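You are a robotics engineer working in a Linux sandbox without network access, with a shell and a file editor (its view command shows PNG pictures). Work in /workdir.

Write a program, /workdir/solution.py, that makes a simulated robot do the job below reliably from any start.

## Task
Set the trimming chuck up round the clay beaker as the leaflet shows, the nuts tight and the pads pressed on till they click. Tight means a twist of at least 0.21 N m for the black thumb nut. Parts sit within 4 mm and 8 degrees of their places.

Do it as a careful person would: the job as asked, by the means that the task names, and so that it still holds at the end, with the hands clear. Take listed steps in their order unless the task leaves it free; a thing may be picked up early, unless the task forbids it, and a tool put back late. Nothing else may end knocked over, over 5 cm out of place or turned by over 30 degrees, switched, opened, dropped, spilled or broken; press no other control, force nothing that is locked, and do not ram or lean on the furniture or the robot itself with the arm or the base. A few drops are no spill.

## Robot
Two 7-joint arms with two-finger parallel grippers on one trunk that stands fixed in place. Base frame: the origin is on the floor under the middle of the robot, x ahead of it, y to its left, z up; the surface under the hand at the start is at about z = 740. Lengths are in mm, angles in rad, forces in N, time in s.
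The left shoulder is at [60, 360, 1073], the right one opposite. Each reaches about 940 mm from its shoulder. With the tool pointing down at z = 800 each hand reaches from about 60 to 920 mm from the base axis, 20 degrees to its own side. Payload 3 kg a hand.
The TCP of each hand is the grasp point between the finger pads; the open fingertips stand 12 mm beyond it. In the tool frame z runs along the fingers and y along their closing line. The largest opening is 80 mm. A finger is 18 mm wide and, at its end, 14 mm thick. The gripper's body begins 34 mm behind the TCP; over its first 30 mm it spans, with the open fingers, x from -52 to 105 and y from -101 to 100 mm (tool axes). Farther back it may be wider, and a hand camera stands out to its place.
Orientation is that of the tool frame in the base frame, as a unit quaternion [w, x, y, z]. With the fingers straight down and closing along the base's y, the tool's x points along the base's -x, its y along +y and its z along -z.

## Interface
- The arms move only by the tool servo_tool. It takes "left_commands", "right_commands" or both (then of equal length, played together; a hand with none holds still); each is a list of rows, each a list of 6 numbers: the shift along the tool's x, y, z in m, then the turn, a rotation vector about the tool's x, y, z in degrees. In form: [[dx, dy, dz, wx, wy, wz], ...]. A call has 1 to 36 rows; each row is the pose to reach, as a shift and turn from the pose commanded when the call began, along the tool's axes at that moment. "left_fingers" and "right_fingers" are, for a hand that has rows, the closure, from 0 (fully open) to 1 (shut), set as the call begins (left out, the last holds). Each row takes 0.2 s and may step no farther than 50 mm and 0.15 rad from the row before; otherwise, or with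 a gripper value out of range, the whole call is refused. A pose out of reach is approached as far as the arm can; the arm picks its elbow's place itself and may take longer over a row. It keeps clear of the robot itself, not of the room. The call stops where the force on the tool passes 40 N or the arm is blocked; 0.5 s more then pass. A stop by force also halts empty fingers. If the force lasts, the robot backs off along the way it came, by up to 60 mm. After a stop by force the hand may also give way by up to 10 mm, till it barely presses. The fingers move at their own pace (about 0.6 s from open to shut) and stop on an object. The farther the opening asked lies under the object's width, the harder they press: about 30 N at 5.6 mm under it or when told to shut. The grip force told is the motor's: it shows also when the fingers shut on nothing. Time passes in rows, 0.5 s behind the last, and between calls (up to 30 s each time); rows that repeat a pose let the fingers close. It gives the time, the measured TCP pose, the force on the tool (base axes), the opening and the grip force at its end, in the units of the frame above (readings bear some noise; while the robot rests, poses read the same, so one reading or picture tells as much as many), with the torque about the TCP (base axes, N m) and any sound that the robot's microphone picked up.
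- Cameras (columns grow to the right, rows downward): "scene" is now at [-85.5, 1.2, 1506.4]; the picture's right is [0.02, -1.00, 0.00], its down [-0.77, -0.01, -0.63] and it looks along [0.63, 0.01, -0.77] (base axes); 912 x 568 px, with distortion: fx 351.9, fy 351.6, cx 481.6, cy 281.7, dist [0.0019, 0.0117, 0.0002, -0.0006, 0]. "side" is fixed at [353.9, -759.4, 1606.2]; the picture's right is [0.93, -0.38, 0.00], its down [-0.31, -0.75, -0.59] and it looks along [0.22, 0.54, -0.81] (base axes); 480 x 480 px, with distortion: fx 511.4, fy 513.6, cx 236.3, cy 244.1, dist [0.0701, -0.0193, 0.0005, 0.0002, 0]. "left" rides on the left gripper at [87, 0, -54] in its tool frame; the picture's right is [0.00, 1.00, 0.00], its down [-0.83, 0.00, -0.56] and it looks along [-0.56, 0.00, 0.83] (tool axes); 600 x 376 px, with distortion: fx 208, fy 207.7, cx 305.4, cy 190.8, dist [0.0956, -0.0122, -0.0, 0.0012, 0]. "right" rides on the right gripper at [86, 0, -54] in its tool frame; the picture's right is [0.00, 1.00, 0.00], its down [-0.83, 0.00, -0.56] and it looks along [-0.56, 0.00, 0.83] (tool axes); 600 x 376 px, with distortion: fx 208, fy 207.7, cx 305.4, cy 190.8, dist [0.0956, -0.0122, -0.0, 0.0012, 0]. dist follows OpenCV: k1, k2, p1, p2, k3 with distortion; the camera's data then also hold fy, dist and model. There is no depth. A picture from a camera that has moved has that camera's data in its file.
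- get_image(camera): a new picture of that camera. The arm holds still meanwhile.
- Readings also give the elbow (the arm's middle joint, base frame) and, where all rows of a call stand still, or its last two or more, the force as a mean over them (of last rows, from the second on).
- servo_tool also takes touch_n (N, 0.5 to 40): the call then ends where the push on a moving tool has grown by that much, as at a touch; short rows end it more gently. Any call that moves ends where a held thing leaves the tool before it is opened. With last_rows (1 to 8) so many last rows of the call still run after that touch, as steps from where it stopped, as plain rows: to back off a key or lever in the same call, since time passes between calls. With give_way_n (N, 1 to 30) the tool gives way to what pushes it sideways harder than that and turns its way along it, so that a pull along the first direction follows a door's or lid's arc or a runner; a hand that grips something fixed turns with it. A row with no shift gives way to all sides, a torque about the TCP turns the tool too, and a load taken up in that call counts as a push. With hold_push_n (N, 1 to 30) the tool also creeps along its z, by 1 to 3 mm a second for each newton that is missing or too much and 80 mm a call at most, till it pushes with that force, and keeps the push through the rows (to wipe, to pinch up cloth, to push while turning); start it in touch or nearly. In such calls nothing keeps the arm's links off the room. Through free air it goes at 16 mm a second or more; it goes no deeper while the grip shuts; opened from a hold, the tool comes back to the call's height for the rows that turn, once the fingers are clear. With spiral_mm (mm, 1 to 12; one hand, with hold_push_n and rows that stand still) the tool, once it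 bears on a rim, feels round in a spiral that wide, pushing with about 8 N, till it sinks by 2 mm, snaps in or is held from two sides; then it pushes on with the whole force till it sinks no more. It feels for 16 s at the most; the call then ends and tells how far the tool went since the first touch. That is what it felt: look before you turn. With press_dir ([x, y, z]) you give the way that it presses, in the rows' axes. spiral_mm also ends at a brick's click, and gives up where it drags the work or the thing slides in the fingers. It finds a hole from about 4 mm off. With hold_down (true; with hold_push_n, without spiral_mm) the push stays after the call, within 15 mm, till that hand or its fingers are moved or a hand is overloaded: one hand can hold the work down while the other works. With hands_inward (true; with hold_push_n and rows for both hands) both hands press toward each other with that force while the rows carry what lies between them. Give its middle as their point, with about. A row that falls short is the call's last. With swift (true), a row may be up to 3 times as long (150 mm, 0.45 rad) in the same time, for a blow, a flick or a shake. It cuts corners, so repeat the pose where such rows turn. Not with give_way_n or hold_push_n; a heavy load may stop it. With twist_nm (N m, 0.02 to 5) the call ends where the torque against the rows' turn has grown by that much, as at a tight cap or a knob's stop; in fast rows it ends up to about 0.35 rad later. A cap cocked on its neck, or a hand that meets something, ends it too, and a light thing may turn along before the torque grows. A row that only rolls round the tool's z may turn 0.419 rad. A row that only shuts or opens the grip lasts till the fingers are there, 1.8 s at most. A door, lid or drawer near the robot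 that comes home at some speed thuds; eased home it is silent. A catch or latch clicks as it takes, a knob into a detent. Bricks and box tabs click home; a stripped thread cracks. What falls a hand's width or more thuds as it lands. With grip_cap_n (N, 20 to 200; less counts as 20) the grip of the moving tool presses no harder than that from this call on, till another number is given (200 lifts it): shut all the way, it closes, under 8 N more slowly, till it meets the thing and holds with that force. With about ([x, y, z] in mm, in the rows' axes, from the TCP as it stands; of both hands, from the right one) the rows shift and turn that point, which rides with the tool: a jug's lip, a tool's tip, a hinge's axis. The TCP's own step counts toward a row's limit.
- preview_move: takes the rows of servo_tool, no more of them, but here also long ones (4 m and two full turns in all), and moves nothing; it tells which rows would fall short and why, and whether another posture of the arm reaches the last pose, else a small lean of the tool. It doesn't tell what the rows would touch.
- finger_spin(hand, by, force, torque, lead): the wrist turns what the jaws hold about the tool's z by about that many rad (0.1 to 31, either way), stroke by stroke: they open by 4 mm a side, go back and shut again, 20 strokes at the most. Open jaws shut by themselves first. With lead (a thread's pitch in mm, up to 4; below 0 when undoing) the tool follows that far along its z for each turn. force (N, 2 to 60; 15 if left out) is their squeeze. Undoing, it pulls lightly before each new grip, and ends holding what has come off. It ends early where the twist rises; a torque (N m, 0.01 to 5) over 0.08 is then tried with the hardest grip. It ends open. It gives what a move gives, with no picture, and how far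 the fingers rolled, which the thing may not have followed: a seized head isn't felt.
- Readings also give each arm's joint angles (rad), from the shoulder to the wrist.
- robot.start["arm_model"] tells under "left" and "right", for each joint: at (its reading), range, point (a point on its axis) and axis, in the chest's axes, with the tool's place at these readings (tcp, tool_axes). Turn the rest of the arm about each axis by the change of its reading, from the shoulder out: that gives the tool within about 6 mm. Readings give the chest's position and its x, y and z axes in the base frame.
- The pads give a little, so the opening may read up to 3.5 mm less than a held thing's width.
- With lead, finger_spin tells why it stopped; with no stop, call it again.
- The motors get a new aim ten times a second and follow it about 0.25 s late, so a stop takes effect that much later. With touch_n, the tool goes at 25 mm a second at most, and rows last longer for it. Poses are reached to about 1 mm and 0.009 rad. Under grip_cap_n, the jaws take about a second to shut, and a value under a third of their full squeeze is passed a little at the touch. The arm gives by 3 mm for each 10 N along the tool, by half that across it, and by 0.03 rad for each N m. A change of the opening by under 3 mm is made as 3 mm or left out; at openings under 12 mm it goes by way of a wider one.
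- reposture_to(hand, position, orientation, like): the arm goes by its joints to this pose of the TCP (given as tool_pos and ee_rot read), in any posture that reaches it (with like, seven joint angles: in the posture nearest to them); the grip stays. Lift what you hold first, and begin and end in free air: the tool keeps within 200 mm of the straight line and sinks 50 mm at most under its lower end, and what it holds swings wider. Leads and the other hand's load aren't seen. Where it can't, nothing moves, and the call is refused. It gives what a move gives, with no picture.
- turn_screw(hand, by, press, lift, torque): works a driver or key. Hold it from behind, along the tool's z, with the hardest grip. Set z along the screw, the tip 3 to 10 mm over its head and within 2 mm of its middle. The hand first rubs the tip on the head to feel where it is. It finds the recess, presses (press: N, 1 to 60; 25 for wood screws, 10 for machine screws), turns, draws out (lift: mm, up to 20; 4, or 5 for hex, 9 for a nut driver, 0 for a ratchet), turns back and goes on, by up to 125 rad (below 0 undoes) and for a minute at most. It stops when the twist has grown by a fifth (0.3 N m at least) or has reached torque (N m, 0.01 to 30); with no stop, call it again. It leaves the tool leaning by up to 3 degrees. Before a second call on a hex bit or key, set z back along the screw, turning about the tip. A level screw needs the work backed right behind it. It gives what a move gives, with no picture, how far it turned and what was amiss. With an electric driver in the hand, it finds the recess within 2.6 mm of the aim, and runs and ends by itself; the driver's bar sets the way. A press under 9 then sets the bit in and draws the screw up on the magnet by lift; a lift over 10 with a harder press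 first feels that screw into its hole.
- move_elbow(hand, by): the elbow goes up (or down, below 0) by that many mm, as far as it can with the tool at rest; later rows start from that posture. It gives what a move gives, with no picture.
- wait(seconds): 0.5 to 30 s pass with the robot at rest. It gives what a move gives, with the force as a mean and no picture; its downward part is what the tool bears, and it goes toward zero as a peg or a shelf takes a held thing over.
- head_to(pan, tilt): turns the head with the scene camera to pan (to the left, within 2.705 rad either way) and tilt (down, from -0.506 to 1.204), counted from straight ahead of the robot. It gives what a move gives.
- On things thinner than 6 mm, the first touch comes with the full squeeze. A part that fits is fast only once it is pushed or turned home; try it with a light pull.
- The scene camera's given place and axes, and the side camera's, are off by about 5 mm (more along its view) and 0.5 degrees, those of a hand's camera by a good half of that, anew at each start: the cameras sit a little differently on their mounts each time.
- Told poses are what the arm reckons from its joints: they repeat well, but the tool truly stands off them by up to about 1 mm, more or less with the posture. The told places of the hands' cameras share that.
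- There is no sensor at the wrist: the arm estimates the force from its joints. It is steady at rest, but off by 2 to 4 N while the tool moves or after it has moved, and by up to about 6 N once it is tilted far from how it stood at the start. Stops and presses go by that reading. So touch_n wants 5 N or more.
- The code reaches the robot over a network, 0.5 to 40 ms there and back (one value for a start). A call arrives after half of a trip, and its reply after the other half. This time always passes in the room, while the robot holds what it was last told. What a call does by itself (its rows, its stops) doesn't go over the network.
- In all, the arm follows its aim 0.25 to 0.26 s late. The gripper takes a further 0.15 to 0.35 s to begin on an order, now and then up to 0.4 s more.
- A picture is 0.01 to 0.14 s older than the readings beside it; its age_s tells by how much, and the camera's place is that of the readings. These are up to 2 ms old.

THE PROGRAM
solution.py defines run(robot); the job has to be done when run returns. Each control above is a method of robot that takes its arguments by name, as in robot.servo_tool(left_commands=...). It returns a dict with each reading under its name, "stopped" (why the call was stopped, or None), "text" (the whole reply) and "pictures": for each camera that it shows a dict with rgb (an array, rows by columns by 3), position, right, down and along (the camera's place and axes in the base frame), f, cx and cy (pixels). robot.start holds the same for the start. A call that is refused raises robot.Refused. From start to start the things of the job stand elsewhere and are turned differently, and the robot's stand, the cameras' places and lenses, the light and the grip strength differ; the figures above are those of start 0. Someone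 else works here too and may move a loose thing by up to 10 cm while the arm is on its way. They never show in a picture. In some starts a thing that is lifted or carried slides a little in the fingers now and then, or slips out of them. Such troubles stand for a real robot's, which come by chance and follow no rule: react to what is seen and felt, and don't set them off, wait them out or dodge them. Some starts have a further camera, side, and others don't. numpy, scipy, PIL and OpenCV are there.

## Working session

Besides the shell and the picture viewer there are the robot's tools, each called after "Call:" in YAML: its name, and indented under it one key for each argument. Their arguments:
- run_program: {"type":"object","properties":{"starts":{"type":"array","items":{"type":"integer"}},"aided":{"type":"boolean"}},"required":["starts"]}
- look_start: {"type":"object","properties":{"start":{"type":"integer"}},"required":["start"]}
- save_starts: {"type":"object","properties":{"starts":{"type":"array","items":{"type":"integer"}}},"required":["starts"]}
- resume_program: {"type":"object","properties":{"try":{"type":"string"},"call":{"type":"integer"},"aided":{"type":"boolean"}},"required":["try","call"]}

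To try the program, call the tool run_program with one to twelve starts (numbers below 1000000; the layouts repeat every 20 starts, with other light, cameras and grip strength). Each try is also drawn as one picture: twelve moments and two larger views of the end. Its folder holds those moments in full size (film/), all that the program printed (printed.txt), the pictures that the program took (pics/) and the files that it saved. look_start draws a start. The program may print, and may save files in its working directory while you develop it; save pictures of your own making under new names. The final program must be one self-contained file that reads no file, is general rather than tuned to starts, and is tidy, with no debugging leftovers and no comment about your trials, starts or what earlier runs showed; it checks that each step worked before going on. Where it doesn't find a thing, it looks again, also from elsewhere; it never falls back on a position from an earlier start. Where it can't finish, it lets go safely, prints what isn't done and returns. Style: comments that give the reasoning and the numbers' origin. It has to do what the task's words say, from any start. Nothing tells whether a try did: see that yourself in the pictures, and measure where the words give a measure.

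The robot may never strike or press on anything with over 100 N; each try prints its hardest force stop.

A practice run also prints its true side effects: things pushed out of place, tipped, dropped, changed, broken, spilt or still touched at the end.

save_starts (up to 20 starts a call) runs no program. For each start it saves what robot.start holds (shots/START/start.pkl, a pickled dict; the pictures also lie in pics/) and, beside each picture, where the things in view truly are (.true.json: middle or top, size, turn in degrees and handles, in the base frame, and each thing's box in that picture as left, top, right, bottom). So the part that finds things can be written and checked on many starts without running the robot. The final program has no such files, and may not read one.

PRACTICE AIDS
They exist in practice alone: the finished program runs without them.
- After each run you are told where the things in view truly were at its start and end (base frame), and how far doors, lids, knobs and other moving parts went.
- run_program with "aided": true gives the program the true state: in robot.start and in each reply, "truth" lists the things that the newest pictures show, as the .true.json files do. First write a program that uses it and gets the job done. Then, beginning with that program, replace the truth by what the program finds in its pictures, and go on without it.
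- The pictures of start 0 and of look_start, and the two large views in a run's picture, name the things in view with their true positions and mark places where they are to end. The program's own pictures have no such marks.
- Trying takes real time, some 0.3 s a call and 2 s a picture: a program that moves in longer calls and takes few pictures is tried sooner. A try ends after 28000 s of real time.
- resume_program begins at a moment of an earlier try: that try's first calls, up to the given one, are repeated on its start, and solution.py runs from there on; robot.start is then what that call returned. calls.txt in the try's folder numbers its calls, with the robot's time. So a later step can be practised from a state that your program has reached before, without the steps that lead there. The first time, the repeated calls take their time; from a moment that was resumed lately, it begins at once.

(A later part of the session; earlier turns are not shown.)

```bash
cd /workdir && cat src/80_job.py
```

```text
# ----------------------------------------------------------------------------
# The job
# ----------------------------------------------------------------------------

class Place:
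    """Where a part goes: its pose on a host, and how far over that its foot first meets something."""

    def __init__(self, kind, host, local, depth):
        self.kind, self.host, self.local, self.depth = kind, host, local, depth

    @property
    def frame(self):
        """The part comes straight down to the mouth, even where the host leans a little."""
        mouth = to_world(self.host.frame, self.local[:3, 3] + self.depth * Z)
        return pose(mouth - self.depth * Z, turn(Z, heading(self.host.frame[:3, 0])) @ self.local[:3, :3])

    def holds(self, part):
        """Every place guides its part, so one that is close by, upright and at the right height is in it."""
        off = (part.frame - self.frame)[:3, 3]
        return abs(off[2]) < 3 and np.linalg.norm(off) < 6 and angle(part.axis, Z) < 8


THREAD_PITCH, THREAD_LENGTH = 1.25, 7.0  # a nut drops over the stud's tip, and is then screwed down this far
TIGHT_LAG = np.degrees(0.03 * 0.21) + 0.3  # the wrist gives by 0.03 rad for each N m, and has some play besides
# How far the play in its seat lets a fitted part shift (mm) and turn (degrees), about the base axes.
PLAY = {JAW: ((1, 1, 0.2), (0.2, 0.2, 1.5)), POST: ((1.5, 1.5, 0.3), (2, 2, 0.1)), PAD: ((2, 2, 1), (2, 2, 0.1)),
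        BEAKER: ((1.5, 1.5, 0.5), (1, 1, 0.1)), SPINNER: ((1.5, 1.5, 0.7), (1, 1, 0.1))}
SNUG = (0.7, 0.7, 1), (1.5, 1.5, 0.1)


def centred_hold(tool, part):
    """The part's pose in the tool frame once the pads have squared it to themselves and pushed it to the middle."""
    local = inverse(tool) @ part.frame
    flat = part.kind is JAW or abs(local[1, 2]) > 0.7
    across = local[:3, np.abs(local[1, :3]).argmax()] if flat else unit(Y - local[:3, 2] * local[1, 2])
    local = pose(rotation=swing(across * np.sign(across[1]), Y)) @ local
    return shifted(local, -to_world(local, part.shape.middle) * Y)


class Job(Lookout):

    def set_up_chuck(self):
        """The leaflet's steps 2 to 10. Heights count from the plate: mat 12, jaw 18, washer 4, beaker 82 to its recess."""
        self.get_bearings()
        self.persist(self.take_stock)
        self.persist(self.set_aside, self.may_topple)
        plate = self.bench.plate
        # The far station leaves the least choice of grips, so it gets the first choice of parts.
        stations = sorted(STATIONS, key=lambda station: -(plate.frame @ station)[0, 0])

        def on_pin(kind, height, depth=None):
            return Place(kind, plate, pose((SEAT + height) * Z), depth or PIN_HEIGHT - SEAT - height)

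        def on_studs(kind, height, hole=0.0):
            return [Place(kind, plate, station @ pose((STUD_CIRCLE - hole, 0, SEAT + height)), STUD_HEIGHT - SEAT - height)
                    for station in stations]

        self.fit_part(on_pin(MAT, 0))
        self.fit_part(on_pin(CONE, 12))
        jaws = [self.fit_part(place) for place in on_studs(JAW, 0, JAW_STUD_HOLE)]
        for place in on_studs(WASHER, 18):
            self.fit_part(place)
        for place in on_studs(NUT, 22 + THREAD_LENGTH):
            self.persist(self.tighten, self.fit_part(place), place)
        holes = [Place(POST, jaw, pose(JAW_POST_HOLE * X), 18) for jaw in jaws]
        posts = [self.fit_part(hole) for hole in holes]
        for post, hole in zip(posts, holes):
            self.fit_pad(post, hole)
        beaker = self.fit_part(on_pin(BEAKER, 12, depth=68))  # the pads' tops are the first that it could meet
        self.fit_part(Place(SPINNER, beaker, pose(82 * Z), 6))

    def persist(self, step, *arguments):
        """Repeats a step till it gives a result. After a mishap the hands are emptied and lost parts are sought."""
        troubled = False
        for _ in range(20):
            try:
                if troubled:
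                    self.empty_hands()
                    self.take_stock()
                    troubled = False
                if result := step(*arguments):
                    return result
            except (Mishap, self.robot.Refused) as mishap:
                print(f'Trying again: {mishap}.')
                troubled = True
        raise Unfinished('a step has not come off in twenty moves')

    def may_topple(self, part):
        """Whether it is the beaker and stands over the board's edge, from where it could roll off the bench."""
        return part.kind is BEAKER and abs(part.axis[2]) > 0.7 and 0.1 < np.mean(self.bench.ground(part.skin) < BOARD_TOP) < 0.9

    def set_aside(self, condition):
        """Moves the loose parts that meet the condition to free spots on the board."""
        for part in list(filter(condition, self.bench.loose)):
            if plan := next(plans_to_stand(self.bench, self.arms, part, shunned=[self.bench.plate]), None):
                self.take(plan)
                self.lay_down(plan)
        return True

    def fit_part(self, place):
        return self.persist(self.move_toward, place)

    def fit_pad(self, post, hole):
        """A post's ends look alike, but a pad catches on only one. So without a click, the post is turned over."""
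        for _ in range(4):
            place = Place(PAD, post, pose(55 * Z), 15)
            pad = self.fit_part(place)
            for _ in range(2):
                self.persist(self.press_pad, pad)
            if self.heard_click():
                return
            print('The pad has not clicked, so its post is turned over.')
            self.bench.loosen(pad)
            self.persist(self.set_aside, place.holds)
            self.bench.loosen(post)
            post.frame, post.either_way = reversed_pose(post, X).frame, False
            post = self.fit_part(hole)
        raise Unfinished('a pad does not click')

    def move_toward(self, place):
        """One move with a part: to the place, which gives the fitted part, or one that makes that possible."""
        bench, kind = self.bench, place.kind
        parts = [body for body in bench.loose if body.kind is kind]
        if not parts:
            self.take_stock()
            parts = [body for body in bench.loose if body.kind is kind]
        if not parts:
            raise Unfinished(f'no {kind.name} is to be found')
        for part in filter(place.holds, parts):
            bench.loose.remove(part)
            bench.fitted.append(part)
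            return part
        # One that has fallen on the chuck would be in the way of the others.
        parts = [part for part in parts if bench.ground(part.middle) > PLATE_TOP] or parts
        plans = [plan for part in parts if (plan := plan_either_way(bench, self.arms, part, place.frame))]
        if plans:
            plan = min(plans, key=lambda plan: plan.cost)
            spin = inverse(place.frame) @ plan.frame
            self.take(plan)
            guided = self.put(plan.arm, place, spin)
            return self.confirm(plan.arm, place, guided)
        plan = next(plans_to_prepare(bench, self.arms, parts, place.frame), None)
        if plan is None:
            if min(bench.misses_at(part.middle) for part in parts) >= 3:
                raise Unfinished(f'the {kind.name} lies where it can not be gripped')
            for part in parts:  # it may have been seen wrongly, so it is sought anew, with less trust in this place
                bench.loose.remove(part)
                bench.failed_poses += [pose(part.middle)] * 3
            raise Mishap(f'the {kind.name} can not be gripped where it seems to lie')
        self.take(plan)
        self.lay_down(plan)
        return None

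    def take(self, plan):
        """Picks a part up, after a last look at whether it is still there."""
        arm, part, kind = plan.arm, plan.part, plan.part.kind
        back = unit(Z - plan.pick[:3, 1] * plan.pick[2, 1])  # upward between the pads
        above = (part.skin[:, 2].max() + 24 - plan.pick[2, 3]) * back

        def back_off():
            self.bench.failed_poses.append(plan.pick)
            part.checked = False
            arm.grip(plan.opening)
            arm.lift(above[2])

        try:
            view, others = self.look_from(arm, shifted(plan.pick, above), plan.opening), self.bench.things(part)
        except Mishap:
            back_off()
            raise
        seen = fit(part, [view], springs((1.5, 1.5, 0.3), (0.7, 0.7, 2)), others)
        expected = Body(part.shape, part.frame)
        if Search(self.bench, kind, [view], others, part.middle[2]).score(seen, [view]) < part.least_score:
            self.inspect(part)
            if part not in self.bench.loose or expected.distance(part.skin).max() > 3:
                self.bench.failed_poses.append(plan.pick)  # it has been moved, or was never there
                raise Mishap(f'the {kind.name} is not where it was')
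            seen = Body(part.shape, shifted(expected.frame, part.middle - expected.middle))
            self.travel(arm, shifted(plan.pick, above), plan.opening)
        pick, part.frame = seen.frame @ inverse(expected.frame) @ plan.pick, seen.frame
        if kind is POST:
            pick = shifted(pick, -1.5 * Z)  # one that lies is so low that the fingertips had better graze the ground

        arm.trim(shifted(pick, above - 6 * back))
        touched = arm.play(arm.path(arm.tool, pick, 5), touch_n=9)
        if np.linalg.norm((arm.tool - pick)[:3, 3]) > 3:
            back_off()
            self.bench.note_bump(pick)
            raise Mishap(f'the fingers met something on their way to the {kind.name}')
        if not touched:
            arm.trim(pick)
        arm.grip(0, grip_cap_n=20 if kind is BEAKER else 200)  # the beaker is of unfired clay
        # The opening reads up to 3.5 mm under the width of what is held, and rubber gives 3 mm more.
        if not -2 < width_of(part, pick) - arm.opening < (7.5 if kind is PAD else 4.5):
            back_off()
            raise Mishap(f'the fingers did not get round the {kind.name}')
        self.bench.loose.remove(part)
        arm.load = Body(part.shape, centred_hold(arm.tool, part), kind)
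        for either in self.arms:
            either.heard.clear()
        arm.lift(26)

    def measure_hold(self, arm, view, missed):
        """The part may have slid down or swung between the pads, but it can't have moved across them."""
        held, across = arm.held(), view.tool[:3, 1]
        # A post's polished tip hardly shows, so a swing is believed only once it has missed its hole.
        swings = range(-18, 19, 6) if missed or held.kind is not POST else (0,)
        if held.kind is PAD:  # the rubber gives in the grip
            held.shape = Shape(Squashed(*PAD.shape.solids, arm.load.frame[1, :3], min(arm.opening / PAD.width, 1)))
        down = unit(across * across[2] - Z)
        stiffness = springs((0.8, 0.5, 1.2), (0.5, 2, 0.5), np.column_stack([np.cross(across, down), across, down]))
        best = fit(held, [view], stiffness)
        starts = [Body(held.shape, moved(held.frame, np.r_[slide * down, swung * across], view.tool[:3, 3]), held.kind)
                  for slide in np.arange(0, 13, 2) for swung in swings]
        starts.sort(key=lambda body: -agreement(body, [view], coarse=True, slack=1.5))
        rival = max((fit(body, [view], stiffness, reaches=(2, 1.3, 1)) for body in starts[:6]),
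                    key=lambda body: agreement(body, [view]))
        if agreement(rival, [view]) > agreement(best, [view]) + 0.07:
            best = rival
        holds = arm.load.frame, inverse(view.tool) @ best.frame
        if np.linalg.norm((best.frame - held.frame)[:3, 3]) > 1:
            # An edge behind the part may pass for its own, so such a change must show against another background too.
            arm.lift(10)
            arm.play([arm.tool])
            view = arm.look()
            before, after = (agreement(Body(held.shape, view.tool @ hold), [view]) for hold in holds)
            if after < before + 0.05:
                return
        arm.load.frame = holds[1]

    def put(self, arm, place, spin=np.eye(4)):
        """Brings the held part down to the place and lets it go. Gives whether it stayed in the fingers till then."""
        def goal(height):
            return shifted(place.frame @ spin @ inverse(arm.load.frame), height * Z)

        over = goal(place.depth + 16)
        try:
            self.travel(arm, over)
            self.lower(arm, place, goal)
        except Slipped:
            if np.linalg.norm((arm.tool - over)[:2, 3]) > 8:  # else it may well have dropped home
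                raise
        guided, arm.load = arm.load is not None, None
        arm.grip(max(place.kind.width, arm.opening) + RELEASE)
        arm.lift(30)
        return guided

    def lower(self, arm, place, goal):
        """Aims by the hand's camera and feels the part home. `goal` gives the tool's pose for a height over the place."""
        def left():
            return arm.tool[2, 3] - goal(0)[2, 3]

        # The fingertips may land first; from up to 7 mm the part then drops home by itself.
        home = min(7.5, max(place.depth / 2, 3))
        for missed in range(5):
            for _ in range(3):
                arm.play([arm.tool])
                self.measure_hold(arm, self.look_at_chuck(arm, place.host), missed)
                if np.linalg.norm(strain_of(arm.tool, goal(place.depth + 4), np.zeros(3))) < 2.5:
                    break
                arm.move(goal(place.depth + 4), row_shift=6, touch_n=12)
            arm.trim(goal(place.depth + 3))
            before = np.inf
            while before - 2 > left() > 1:  # a press varies in pace and drifts aside, so it is renewed while it makes way
                before = left()
                arm.press(goal(before), 7, before / 10 + 1.5)
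            if left() > home and place.depth:
                arm.press(arm.tool, 8, 7, spiral_mm=3)
            if left() < home:
                return
            arm.lift(max(place.depth + 8 - left(), 5))
        raise Mishap(f'the {place.kind.name} does not go home')

    def confirm(self, arm, place, guided):
        """Looks whether the part that has just left the fingers sits in its place, and gives it if so."""
        kind = place.kind
        arm.play([arm.tool] * 2, min(kind.width + 25, FULL_OPENING))
        view, others = self.look_at_chuck(arm), self.bench.things()
        stiffness = springs(*PLAY.get(kind, SNUG))
        bodies = [fit(Body(kind.shape, shifted(place.frame, height * Z), kind), [view], stiffness, others)
                  for height in np.arange(0, place.depth + 4, 3.5)]
        scores = [agreement(body, [view], others) - 0.08 * (index > 0) for index, body in enumerate(bodies)]
        part = bodies[np.argmax(scores)]
        # A part gives 0.45 or more, a vacant place about 0.2. One that fell may hang askew in a way that one view can't tell.
        if max(scores) < 0.42 or not place.holds(part) or not guided:
            self.bench.loose.append(bodies[0])
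            self.inspect(*bodies, *jammed_parts(kind, shifted(place.frame, place.depth * Z)))
            raise Mishap(f'the {kind.name} is not plainly in its place')
        self.bench.fitted.append(part)
        return part

    def lay_down(self, plan):
        self.put(plan.arm, Place(plan.part.kind, Body(None, np.eye(4)), plan.frame, 0))
        part = outcome(self.bench, plan)
        part.either_way, part.least_score = plan.part.either_way, JUST_LEFT
        self.bench.loose.append(part)
        self.inspect(part)

    def empty_hands(self):
        for arm in self.arms:
            if arm.tool[2, 3] < self.OVER_ALL:
                arm.lift(20)
            if arm.load:
                part = arm.held()
                spots = free_spots(self.bench, part, ())
                rotations = [UPRIGHT] * (part.kind is not POST) + [on_side(part), part.frame[:3, :3]]
                plan = next((plan for rotation in rotations
                             for plan in plans_to_lay_down(self.bench, arm, part, arm.tool, arm.opening, rotation, spots)), None)
                if plan is None:
                    raise Unfinished(f'there is no room to put the {part.kind.name} down')
                self.lay_down(plan)

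    def tighten(self, nut, place):
        """Screws the nut down stroke by stroke, till the wrist's give shows that it is tight."""
        def foot():
            return shifted(place.frame, -THREAD_LENGTH * Z)[:3, 3]

        strokes = plan_strokes(self.bench, self.arms, nut, foot())
        if strokes is None:
            raise Unfinished('no hand can turn the thumb nut')
        arm, pitch, first, last = strokes
        opened = NUT.width + 10

        def grip_at(yaw, sunk=0.0):
            return nut_grip(foot() - sunk * Z, yaw, pitch)

        def yaw_now():
            return first + (heading(arm.tool[:3, 1]) - 90 - first + 260) % 360 - 260

        def take_hold():
            arm.trim(grip_at(first))
            arm.grip(0, grip_cap_n=200)
            if not -4.5 < arm.opening - NUT.width < 2:
                arm.grip(opened)
                raise Mishap('the fingers missed the thumb nut')

        def let_go():
            turns.append(first - yaw_now())
            arm.grip(opened)
            arm.play([grip_at(yaw) for yaw in np.linspace(yaw_now(), first, int(abs(turns[-1]) / 8) + 2)[1:]])

        def spin():
            """One quick stroke. Gives whether the twist seemed to rise; that reading is too rough to be relied on."""
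            take_hold()
            # Half a millimetre of push helps the thread to catch.
            rows = [grip_at(yaw, 0.5 + THREAD_PITCH * (first - yaw) / 360) for yaw in np.arange(first - 8, last - 1, -8)]
            stopped = arm.play(rows, twist_nm=0.3)
            let_go()
            return stopped

        def nudge():
            """Turns on by three degrees, and gives by how much the wrist stayed behind."""
            before = yaw_now()
            arm.play([pose(arm.tool[:3, 3], turn(Z, -3) @ arm.tool[:3, :3])] * 2)
            return 3 - (before - yaw_now())

        def resists():
            """One slow stroke. Gives whether the wrist fell behind. The pads may slip, so it goes on for five firm steps."""
            take_hold()
            lag = firm_steps = 0
            while firm_steps < 5 and yaw_now() > max(last, first - 60):
                lag = max(lag + nudge(), 0)
                firm_steps += lag >= TIGHT_LAG
            let_go()
            return firm_steps > 0

        self.travel(arm, grip_at(first, -30), opened)
        arm.play([arm.tool])
        self.look_at_chuck(arm)
        arm.move(grip_at(first), row_shift=5, touch_n=9)
        turns, whole = [], 360 * THREAD_LENGTH / THREAD_PITCH
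        while not ((spin() or sum(turns) > 1.1 * whole) and resists() and resists()):
            if sum(turns) > 2 * whole or len(turns) > 100:
                arm.lift(30)
                raise Mishap('the thumb nut does not get tight')
        arm.lift(30)
        arm.play([arm.tool] * 2, 60)
        view, others = self.look_at_chuck(arm), self.bench.things(nut)
        bodies = [fit(Body(NUT.shape, pose(foot() + height * Z), NUT), [view], springs(*SNUG), others) for height in (0, 3, 6)]
        nut.frame = max(bodies, key=lambda body: agreement(body, [view], others)).frame
        if nut.frame[2, 3] > foot()[2] + 2.5:
            raise Mishap('the thumb nut is stiff before it is down')
        return True

    def heard_click(self):
        """Whether anything has clicked since a part was last picked up."""
        return any('snap' in sound or 'click' in sound for arm in self.arms for sound in arm.heard)

    def press_pad(self, pad):
        """Presses the pad down with shut fingertips, harder and harder till it clicks. That may take 25 N."""
        if not self.heard_click():
            arm, tool = plan_push(self.bench, self.arms, pad.top)
            self.travel(arm, shifted(tool, 20 * Z), 0)
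            arm.move(shifted(tool, 4 * Z), row_shift=6)
            arm.trim(shifted(tool, 2 * Z))
            for force in (14, 20, 25, 30, 30):
                if not self.heard_click():
                    arm.press(arm.tool, force, 3)
            arm.lift(25)
        return True

    def finish(self):
        self.empty_hands()
        for arm in self.arms:
            self.park(arm)


def run(robot):
    job = Job(robot)
    try:
        job.set_up_chuck()
        print('The chuck is set up.')
    except Exception as reason:  # whatever it is, the hands still have to be emptied and cleared
        fitted = collections.Counter(body.kind.name for body in job.bench.fitted) if job.bench else {}
        print(f'Not finished: {reason}. Fitted so far: {dict(fitted)}.')
    try:
        job.finish()
    except Exception as reason:
        print(f'The hands could not be cleared: {reason}.')
```

```bash
cd /workdir && cat src/50_finding.py
```

```text
# ----------------------------------------------------------------------------
# Finding things
# ----------------------------------------------------------------------------

CELL = 3.0
SURE = 0.62  # a part in plain view scores 0.6 to 0.9; wood grain, shadows and wrong poses stay under 0.5
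JUST_LEFT = 0.28  # this is enough for a part that the hand itself has left there


def level_grid(low, high, height):
    x, y = np.meshgrid(np.arange(low[0], high[0], CELL), np.arange(low[1], high[1], CELL), indexing='ij')
    return np.stack([x, y, np.full_like(x, height)], -1)


def tile(place):
    return place + level_grid((-30, -30), (30, 30), 0).reshape(-1, 3)


def level_map(grid, views, images, masks):
    """The mean over the views of what their images show at a level grid, and how many views see each cell."""
    total = weight = 0
    for view, image, mask in zip(views, images, masks):
        uv = view.project(grid)
        seen = view.contains(uv) & (sample(mask, uv) == 0)
        total, weight = total + seen * sample(image, uv), weight + seen
    return total / np.maximum(weight, 1), weight


def spots(values, seen, inner, outer, strictness=1.0):
    """How far the values in an inner ring round each cell exceed those in an outer one (pairs of radii)."""
    size = int(outer[1] / CELL)
    radii = CELL * np.hypot(*np.mgrid[-size:size + 1, -size:size + 1])
    means = []
    for start, end in (inner, outer):
        kernel = (radii >= start) & (radii <= end)
        kernel, weight = (kernel / kernel.sum()).astype(np.float32), (seen > 0).astype(np.float32)
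        means.append(cv2.filter2D(weight * values.astype(np.float32), -1, kernel)
                     / np.maximum(cv2.filter2D(weight, -1, kernel), 0.5))
    return means[0] - strictness * means[1]


def peaks(grid, values, apart, least):
    """The grid's places with the highest values, highest first."""
    values = values.copy()
    while values.max() > least:
        place = grid[np.unravel_index(values.argmax(), values.shape)]
        yield place
        values[np.linalg.norm(grid - place, axis=-1) < apart] = least


def find_plate(views, low, high):
    """The plate is a disc that gives more blue light than the wood round it. Gives how well it fits, and it."""
    grid = level_grid(np.subtract(low, 160), np.add(high, 160), PLATE_TOP)
    blues = [np.log(view.rgb[..., 2] + np.float32(6)) for view in views]
    values, seen = level_map(grid, views, [blue - np.median(blue) for blue in blues],
                             [view.cover(view.screens, 3) for view in views])
    inside = ((grid[..., :2] >= low) & (grid[..., :2] <= high)).all(-1)
    found = []
    for place in itertools.islice(peaks(grid, inside * spots(values, seen, (100, 119), (121, 140)), 40, 0.02), 3):
        plate = fit(Body(PLATE, pose(place)), views, springs((9, 9, 0.01), 0.01), reaches=(7, 5, 3), coarse=True)
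        turns = [Body(PLATE, plate.frame @ pose(rotation=turn(Z, yaw))) for yaw in range(-60, 60, 3)]
        plate = max(turns, key=lambda body: agreement(body, views, coarse=True, slack=2))
        plate = fit(plate, views, springs((5, 5, 0.01), (0.01, 0.01, 3)), reaches=(3, 2), coarse=True)
        found.append((agreement(plate, views, coarse=True, slack=2), plate))
    return max(found, key=lambda pair: pair[0], default=(0, None))


def white_of(view, plate):
    """The colour of the bare plate in this camera, as gains of red, green and blue."""
    points = to_world(plate.frame, level_grid((-70, -70), (70, 70), 0))
    colour = np.median(sample(view.rgb, view.project(points)).reshape(-1, 3), 0)
    return colour / colour[1]


def largest_patch(mask):
    labels, count = ndimage.label(ndimage.binary_opening(mask, iterations=3))
    return labels == 1 + np.bincount(labels.ravel(), minlength=2)[1:].argmax()


class Bench:
    """What is known of the things on the bench."""

    def __init__(self, plate):
        self.plate, self.loose, self.fitted = plate, [], []
        self.board = pose((*plate.frame[:2, 3], BOARD_TOP), turn(Z, heading(plate.frame[:3, 0])))
        self.furniture = [Body(Shape(Block((-2000, -2000, 0), (2000, 2000, TABLE_TOP))), np.eye(4)),
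                          Body(Shape(Block((*BOARD_LOW, -12), (*BOARD_HIGH, 0))), self.board), Body(SHELVES, self.board)]
        self.holders = [Body(RACK, self.board)] + [Body(PEG, self.board @ pose(at)) for at in PEGS]
        self.bystanders, self.failed_poses = [], []

    def things(self, *without):
        """All that can hide a part."""
        return [body for body in [self.plate, *self.holders, *self.loose, *self.fitted] if body not in without]

    def obstacles(self, *without):
        return self.furniture + self.bystanders + self.things(*without)

    def missing(self, kind):
        return kind.count - sum(body.kind is kind for body in self.loose + self.fitted)

    def note_bump(self, tool):
        """The hand did not get to this pose. Someone may have moved a loose thing there, from up to 100 mm away."""
        self.failed_poses.append(tool)
        for part in self.loose:
            part.checked &= np.linalg.norm((part.middle - tool[:3, 3])[:2]) > 180

    def misses_at(self, place, within=40):
        return sum(np.linalg.norm((failed[:3, 3] - place)[:2]) < within for failed in self.failed_poses)

    def misses_with(self, tool):
        return sum(np.linalg.norm(strain_of(tool, failed, np.zeros(3))) < 25 for failed in self.failed_poses)

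    def stowed(self, kind):
        """The parts of this kind as they would sit in those of their holders that are vacant."""
        seats = [self.board @ pose(seat) for seat in {POST: RACK_HOLES, WASHER: PEGS + 12 * Z}[kind]]
        seats += [jaw.frame @ pose(JAW_POST_HOLE * X) for jaw in self.fitted if jaw.kind is JAW and kind is POST]
        return [part for part in (Body(kind.shape, seat, kind) for seat in seats)
                if all(np.linalg.norm(part.middle - body.middle) > 8 for body in self.loose + self.fitted)]

    def loosen(self, part):
        self.fitted.remove(part)
        self.loose.append(part)
        part.checked, part.least_score = True, JUST_LEFT

    def move_plate(self, frame):
        """The plate lies loose, and what is fitted goes with it."""
        for body in self.fitted:
            body.frame = frame @ inverse(self.plate.frame) @ body.frame
        self.plate.frame = frame

    def note_bystanders(self, scene):
        """Finds the cloth and the leaflet in the scene camera's view."""
        middle = self.board[:2, 3]
        grid = level_grid(middle + (-200, -600), middle + (350, 750), TABLE_TOP + 2)
        uv = scene.project(grid)
        cloth = largest_patch(sample(scene.likeness('orange'), uv) > 0.5)
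        if cloth.sum() * CELL ** 2 > 100 ** 2:
            self.bystanders.append(Body(Shape(Heap(grid, cloth, slope=0.7)), np.eye(4)))
        # The leaflet's foot is the near border of the large white or grey patch behind the board.
        paper = np.maximum(sample(scene.likeness('grey'), uv), sample(scene.likeness('white'), uv)) > 0.5
        paper = largest_patch(paper & (grid[..., 0] > middle[0] + BOARD_HIGH[0]) & (np.abs(grid[..., 1] - middle[1]) < 550))
        columns = np.flatnonzero(paper.any(0))
        foot = pose(to_world(self.board, (BOARD_HIGH[0] + 10, -240, TABLE_TOP - BOARD_TOP)))
        if len(columns) * CELL > 300:
            x, y, _ = grid[paper.argmax(0)[columns], columns].T
            slope, intercept = stats.siegelslopes(x, y)
            along = y[np.abs(slope * y + intercept - x) < 8]
            centre = (along.min() + along.max()) / 2
            foot = pose((slope * centre + intercept, centre, TABLE_TOP), turn(Z, -np.degrees(np.arctan(slope))))
        self.bystanders.append(Body(LEAFLET, foot))

    def is_open(self, points):
        """Whether the points lie over the table, but not by or under the leaflet."""
        xy = to_local(self.board, points)[..., :2]
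        behind, aside, _ = np.moveaxis(to_local(self.bystanders[-1].frame, points), -1, 0)
        return ((xy > TABLE_LOW + 6) & (xy < TABLE_HIGH - 6)).all(-1) & ((behind < -10) | (np.abs(aside) > 240))

    def ground(self, points):
        """The height of a fitted part, the plate, a peg's shoulder, the rack, the board or the table under the points."""
        xy = to_local(self.board, points)[..., :2]
        on_plate = np.linalg.norm((points - self.plate.middle)[..., :2], axis=-1) < 120
        on_peg, in_hole = (np.any([np.linalg.norm(xy - at[:2], axis=-1) < radius for at in centres], 0)
                           for centres, radius in ((PEGS, 7), (RACK_HOLES, 6)))
        on_rack = ((xy > RACK.low[:2]) & (xy < RACK.high[:2])).all(-1) & ~in_hole
        on_board = ((xy > BOARD_LOW) & (xy < BOARD_HIGH)).all(-1)
        heights = np.select([on_plate, on_peg, on_rack, on_board],
                            [PLATE_TOP + SEAT, BOARD_TOP + 12, BOARD_TOP + RACK.high[2], BOARD_TOP], TABLE_TOP)
        for body in self.fitted if on_plate.any() else ():
            across = (points - body.top)[..., :2] @ body.frame[:2, :2] / body.shape.high[:2]
            under = np.linalg.norm(across, np.inf if body.kind is JAW else 2, axis=-1) < 1
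            heights = np.maximum(heights, under * body.top[2])
        return heights

    def rested(self, kind, place, rotation, level=None):
        """A part turned so, with its middle over the place. It rests on nothing higher than the level, or the ground there."""
        body = Body(kind.shape, pose(place - rotation @ kind.shape.middle, rotation), kind)
        body.frame[2, 3] += np.max(np.minimum(self.ground(body.skin), level or self.ground(place)) - body.skin[:, 2])
        return body

    def lying_posts(self, place):
        """The middles and axes of posts in a tile round the place, turned every way. Each leans so that it lies lowest."""
        ways = np.tile([turn(Z, yaw) @ X for yaw in range(0, 180, 9)], (len(tile(place)), 1))
        middles, along, slopes = np.repeat(tile(place), 20, 0), np.linspace(-32, 32, 14), np.radians(range(-55, 56, 5))
        cells = (middles + along[:, None, None] * ways - place + 66)[..., 1::-1] / CELL
        ground = sample(np.float32(self.ground(place + level_grid((-66, -66), (67, 67), 0))), cells.round())
        heights = np.array([(ground - np.float32(along[:, None] * np.tan(slope)))[np.abs(along) < 35 * np.cos(slope)].max(0)
                            + POST.width / 2 / np.cos(slope) for slope in slopes])
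        middles[:, 2], slope = heights.min(0), slopes[heights.argmin(0)]
        steady = np.abs(slope) < slopes[-1]
        return middles[steady], unit(ways + np.outer(np.tan(slope), Z))[steady]

    def guesses(self, kind, place):
        """The ways in which a part may rest here: upright, tilted over the board's edge, leaning, lying or upside down."""
        around = place + 0.8 * kind.shape.radius * np.array([X, Y, -X, -Y])
        drop = (self.ground(around).max() - self.ground(around)) @ unit(around - place)
        tilts = [turn(unit(np.cross(Z, drop)), tilt) for tilt in (0, 12, 24)] if np.linalg.norm(drop) > 1 else [np.eye(3)]
        if kind is JAW:
            rotations = [tilt @ turn(Z, yaw) for tilt in tilts + [turn(X, 0)] for yaw in range(0, 180, 10)]
            rotations += [turn(Z, yaw) @ turn(lean) for lean in (90 * X, 25 * Y, -25 * Y) for yaw in range(0, 180, 10)]
        else:
            sideways = {NUT: (65, 90), MAT: (25, 50), WASHER: (20, 60), POST: (), CONE: (105,)}.get(kind, (90,))
            rotations = tilts + [turn(Z, yaw) @ turn(Y, tilt) for tilt in sideways for yaw in range(0, 360, 15)]
            rotations += [] if kind.reversible else [turn(Y, 180)]
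        levels = set(self.ground(np.vstack([place, around])))
        return [self.rested(kind, place, rotation, level) for rotation in rotations for level in levels]


def reversed_pose(body, axis):
    """The body turned by half a turn about one of its axes, through its middle."""
    flip = turn(axis, 180)
    return Body(body.shape, body.frame @ pose(body.shape.middle - flip @ body.shape.middle, flip), body.kind)


def jammed_parts(kind, mouth):
    """The ways in which a part may hang askew in the mouth of its place."""
    tilts = [turn(turn(Z, yaw) @ Y, tilt) for tilt in (10, 19, 28, 40, 55) for yaw in range(0, 360, 15)]
    return [Body(kind.shape, mouth @ pose(rotation=tilt) @ pose(-5 * Z), kind) for tilt in tilts]


def mean_seen(samples):
    """For each candidate, the mean of its samples that the views show; less where they show few."""
    values = np.hstack(samples)
    return np.nansum(values, 1) / (np.isfinite(values).sum(1) + values.shape[1] / len(samples) / 2)


def gleams(body):
    """Whether it is a post that lies or leans far, and so mirrors the lamps in a streak."""
    return body.kind is POST and abs(body.axis[2]) < 0.8


@functools.lru_cache(8)
def background(bench, view):
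    """The floor and the leaflet, which are as grey as some of the parts."""
    return ~bench.is_open(view.on_level(TABLE_TOP)) | view.cover(bench.bystanders[-1:])


class Search:
    """The search for one kind of part in some views, among other things that are known.

    Those are blanked out, except the bare plate, and the rack and fitted parts under the level, on which the part may lie.
    """

    def __init__(self, bench, kind, views, others, level):
        self.bench, self.kind, self.views, self.others = bench, kind, views, others
        beneath = [body for body in bench.fitted if body.top[2] < level and body.kind.shade != kind.shade]
        beneath += [rack for rack in bench.holders[:1] if BOARD_TOP + RACK.high[2] < level and kind.shade not in ('tan', 'brass')]
        known = [Body(PINS_AND_RAILS, body.frame) if body is bench.plate else body for body in others if body not in beneath]
        alike = [bench.plate] if kind.colour in ('grey', 'white') else []
        self.outline_masks = {view: view.cover(known + view.screens, 1) | background(bench, view) for view in views}
        self.masks = {view: mask | view.cover(alike, 1) for view, mask in self.outline_masks.items()}
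        greys = [body for body in known if not body.kind or body.kind.shade == 'grey']
        self.gleam_masks = {view: view.cover(greys + view.screens, 1) | background(bench, view) for view in views}

    def mirrors(self, middle):
        """Whether the part's colour tells nothing here: steel looks like the plate, and a standing post mirrors the wood."""
        return (self.kind in STEEL) & (middle[..., 2] > BOARD_TOP + 18)

    def places(self, low, high):
        """Patches of the kind's colour and about its size."""
        shape, colour = self.kind.shape, self.kind.colour
        grid = level_grid(low, high, 0)
        grid[..., 2] = np.maximum(self.bench.ground(grid), BOARD_TOP - 6) + min(shape.high[2], self.kind.width) / 2
        values, seen = level_map(grid, self.views, [view.likeness(colour) for view in self.views], self.masks.values())
        scores = spots(values, seen, (0, self.kind.width / 2), (shape.radius, shape.radius + 12), 1.5)
        return (place for place in peaks(grid, scores, shape.radius, 0.08)
                if all(body.distance(place[None])[0] > 0 for body in self.bench.bystanders))

    def gleam(self, middles, axes):
        return mean_seen([view.gleam(middles, axes, mask) for view, mask in self.gleam_masks.items()])

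    def standing(self, place):
        """How clear the outline of the upright part is at best in a 60 mm tile round the place, and the part there."""
        feet = tile(place)
        feet[:, 2] = self.bench.ground(feet)
        # Within the tile the part is seen from about one side, so the same edges make its outline.
        body = Body(self.kind.shape, pose(feet.mean(0)))
        merit = mean_seen([view.edge_clarity(body, feet - feet.mean(0), mask) for view, mask in self.outline_masks.items()])
        return merit.max(), Body(self.kind.shape, pose(feet[merit.argmax()]), self.kind)

    def lying(self, place):
        """The same for the gleam of a post that lies or leans."""
        middles, axes = self.bench.lying_posts(place)
        merit = self.gleam(middles, axes)
        frame = pose(middles[merit.argmax()], swing(Z, axes[merit.argmax()])) @ pose(-POST.shape.middle)
        return merit.max(), Body(POST.shape, frame, POST)

    def outlined(self, places):
        """The parts that are likeliest by their outline alone in the vacant holders and the tiles round the places."""
        for body in self.bench.stowed(self.kind) if self.kind in STEEL else ():
            if np.linalg.norm((places - body.middle)[:, :2], axis=1).min() < 45:
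                yield body
                views, mouth = self.best_views(body.middle), shifted(body.frame, (20 if self.kind is POST else 7) * Z)
                yield max(jammed_parts(self.kind, mouth), key=lambda part: agreement(part, views, coarse=True, slack=2))
        for find, count in [(self.lying, 8)] * (self.kind is POST) + [(self.standing, 40)]:
            yield from (body for _, body in sorted(map(find, places), key=lambda pair: -pair[0])[:count])

    def patches(self, body, view):
        """In a window round the body: the pixels of its outline, and those of its colour in or near that."""
        inside = view.cover([body])
        x, y, width, height = cv2.boundingRect(inside)
        rim = 2 + min(width, height) // 4
        window = np.s_[max(y - rim, 0):y + height + rim, max(x - rim, 0):x + width + rim]
        free, near = 1 - self.masks[view][window], cv2.dilate(inside[window], np.ones((2 * rim + 1,) * 2))
        return np.float32(inside[window] * free), view.likeness(self.kind.colour)[window] * free * near

    def overlap(self, body, views):
        """Intersection over union of the two patches."""
        patches = [self.patches(body, view) for view in views]
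        return sum(np.sum(a * b) for a, b in patches) / (sum(np.sum(np.maximum(a, b)) for a, b in patches) + 20)

    def centred(self, body, views, outside=1):
        """The body, slid at its height till the middles of the two patches meet. `outside` weighs the colour beyond it."""
        for _ in range(6):
            rows, offsets = [1e-3 * np.eye(2)], [np.zeros(2)]
            for view in views:
                outline, colour = self.patches(body, view)
                moments = cv2.moments(outline), cv2.moments(colour * np.maximum(outline, outside))
                if min(m['m00'] for m in moments) > 10:
                    middles = [np.array([m['m10'], m['m01']]) / m['m00'] for m in moments]
                    rows.append(np.transpose(view.project(body.middle + [X, Y]) - view.project(body.middle)))
                    offsets.append(middles[1] - middles[0])
            step = np.linalg.lstsq(np.vstack(rows), np.concatenate(offsets), rcond=None)[0]
            body = Body(body.shape, shifted(body.frame, (*step, 0)), self.kind)
            if np.linalg.norm(step) < 0.5 + outside / 2:
                break
        if outside:  # pale wood beside the part may pass for its colour and pull it off
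            return max(body, self.centred(body, views, 0), key=lambda body: self.overlap(body, views))
        return body

    def score(self, body, views):
        """Edges and colour count alike.

        A part is unlikely to float, to stand on its head, to sink into things, or to be where the fingers found nothing.
        """
        room = clearance(body.skin, self.bench.furniture + self.others, 8)
        doubt = 0.15 * ramp(room, 1.5, 8) + 0.035 * (body.axis[2] < -0.7) + 0.3 * ramp(-room, 2, 7)
        doubt += 0.04 * self.bench.misses_at(body.middle) + (not self.bench.is_open(body.middle))
        edges, colour = agreement(body, views, self.others, coarse=True), self.overlap(body, views)
        if gleams(body):
            colour = max(colour, *self.gleam(body.middle[None], body.axis[None]))
        elif self.mirrors(body.middle):
            colour = max(colour, edges)
        return (edges + colour) / 2 - doubt

    def best_views(self, place, count=3):
        masks = self.outline_masks if self.mirrors(place) else self.masks

        def worth(view):
            uv = view.project(place + self.kind.shape.radius * np.array([X, Y, -X, -Y, 0 * Z]))
            return np.mean(view.contains(uv) & (sample(masks[view], uv) == 0)) / np.linalg.norm(view.eye - place)
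        return [view for view in sorted(self.views, key=worth, reverse=True)[:count] if worth(view) > 0]

    def refined(self, body, views, reaches=(4, 3, 2, 1.3)):
        if not gleams(body):
            return fit(body, views, springs((5, 5, 1.5), 8), self.others, reaches, coarse=True)
        # Its long sides fit anywhere along it, and its streaks may pass for them, so it is kept on a short rein.
        give = 0.1 if abs(body.axis[2]) < 0.03 else 1.5
        for longest in (16, 6):
            slid = [Body(POST.shape, shifted(body.frame, way * body.axis), POST) for way in range(-longest, longest + 1, 2)]
            body = max(slid, key=lambda body: self.score(body, views))
            body = fit(body, views, springs((2, 2, give), (2 * give, 2 * give, 4)), self.others, (2.5, 1.8, 1.3), coarse=True)
        return body

    def part_at(self, place, also=()):
        """How well the likeliest of the usual poses near the place and of some more fits, and the part in that pose."""
        views, also = self.best_views(place), [*also, *self.outlined([place])]  # a neighbour may have the same colour
        for _ in range(2):
            guesses = sorted(self.bench.guesses(self.kind, place), key=lambda body: -self.overlap(body, views))
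            stances = {(round(body.axis[2], 2), round(body.middle[2] / 6)): body for body in guesses[::-1]}
            guesses = [self.centred(body, views) for body in dict.fromkeys([*stances.values(), *guesses[:5]])]
            place = max(guesses, key=lambda body: self.overlap(body, views)).middle
        best = max([self.refined(body, views) for body in [*also, *guesses]], key=lambda body: self.score(body, views))
        best = max(best, self.refined(best, views, (9, 6, 4, 3, 2, 1.3)), key=lambda body: self.score(body, views))
        if self.kind is JAW or not self.kind.reversible:
            other_way = self.refined(reversed_pose(best, Z if self.kind is JAW else X), views, (2, 1.3))
            best = max(best, other_way, key=lambda body: self.score(body, views))
        return self.score(best, views), best

    def trials(self, low, high, ruled_out):
        """The same for each likely place in a stretch of the bench."""
        def untried(place):
            return all(np.linalg.norm(place - at) > 20 for at in ruled_out)

        # Steel parts are first sought by their outline, on and near the plate, the rack and the pegs.
        tiles = to_world(self.bench.board, list(itertools.product(range(-150, 151, 60), range(-390, 151, 60), [0])))
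        for body in self.outlined(tiles) if self.kind in STEEL else ():
            if untried(body.middle):
                views = self.best_views(body.middle)
                yield self.score(body := self.refined(body, views), views), body
        for place in itertools.islice(filter(untried, self.places(low, high)), 5):
            yield self.part_at(place)

    def measured(self, body):
        """The part, fitted finely. If it about stands upright, or as a post about lies flat, it does so exactly."""
        views, ground = self.best_views(body.middle), self.bench.ground(body.middle + 3 * np.array([X, Y, -X, -Y]))
        free = fit(body, views, springs((2, 2, 1), 4), self.others, reaches=(1.5, 1))
        if angle(free.axis, Z) < 10 and np.ptp(ground) == 0 and abs(free.frame[2, 3] - ground[0]) < 4:
            level = Body(body.shape, pose((*free.frame[:2, 3], ground[0]), swing(free.axis, Z) @ free.frame[:3, :3]), self.kind)
        elif self.kind is POST and abs(free.axis[2]) < 0.07 and abs(free.middle[2] - ground[0] - 4) < 2.5:
            flat = swing(free.axis, free.axis * (1, 1, 0)) @ free.frame[:3, :3]
            level = self.bench.rested(POST, free.middle, flat, ground[0])
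        else:
            return free
        return fit(level, views, springs((2, 2, 0.1), (0.05, 0.05, 3)), self.others, reaches=(1.5, 1, 1))


def likeliest_part(bench, kind, views, low, high, ruled_out=()):
    """How well the likeliest part of this kind fits that isn't known yet, and that part. It may lie on the chuck."""
    best = 0, None
    for level in (0, np.inf) if bench.fitted else (0,):
        for trial in Search(bench, kind, views, bench.things(), level).trials(low, high, ruled_out):
            best = max(best, trial, key=lambda pair: pair[0])
            if best[0] > SURE:
                return best
    return best
```

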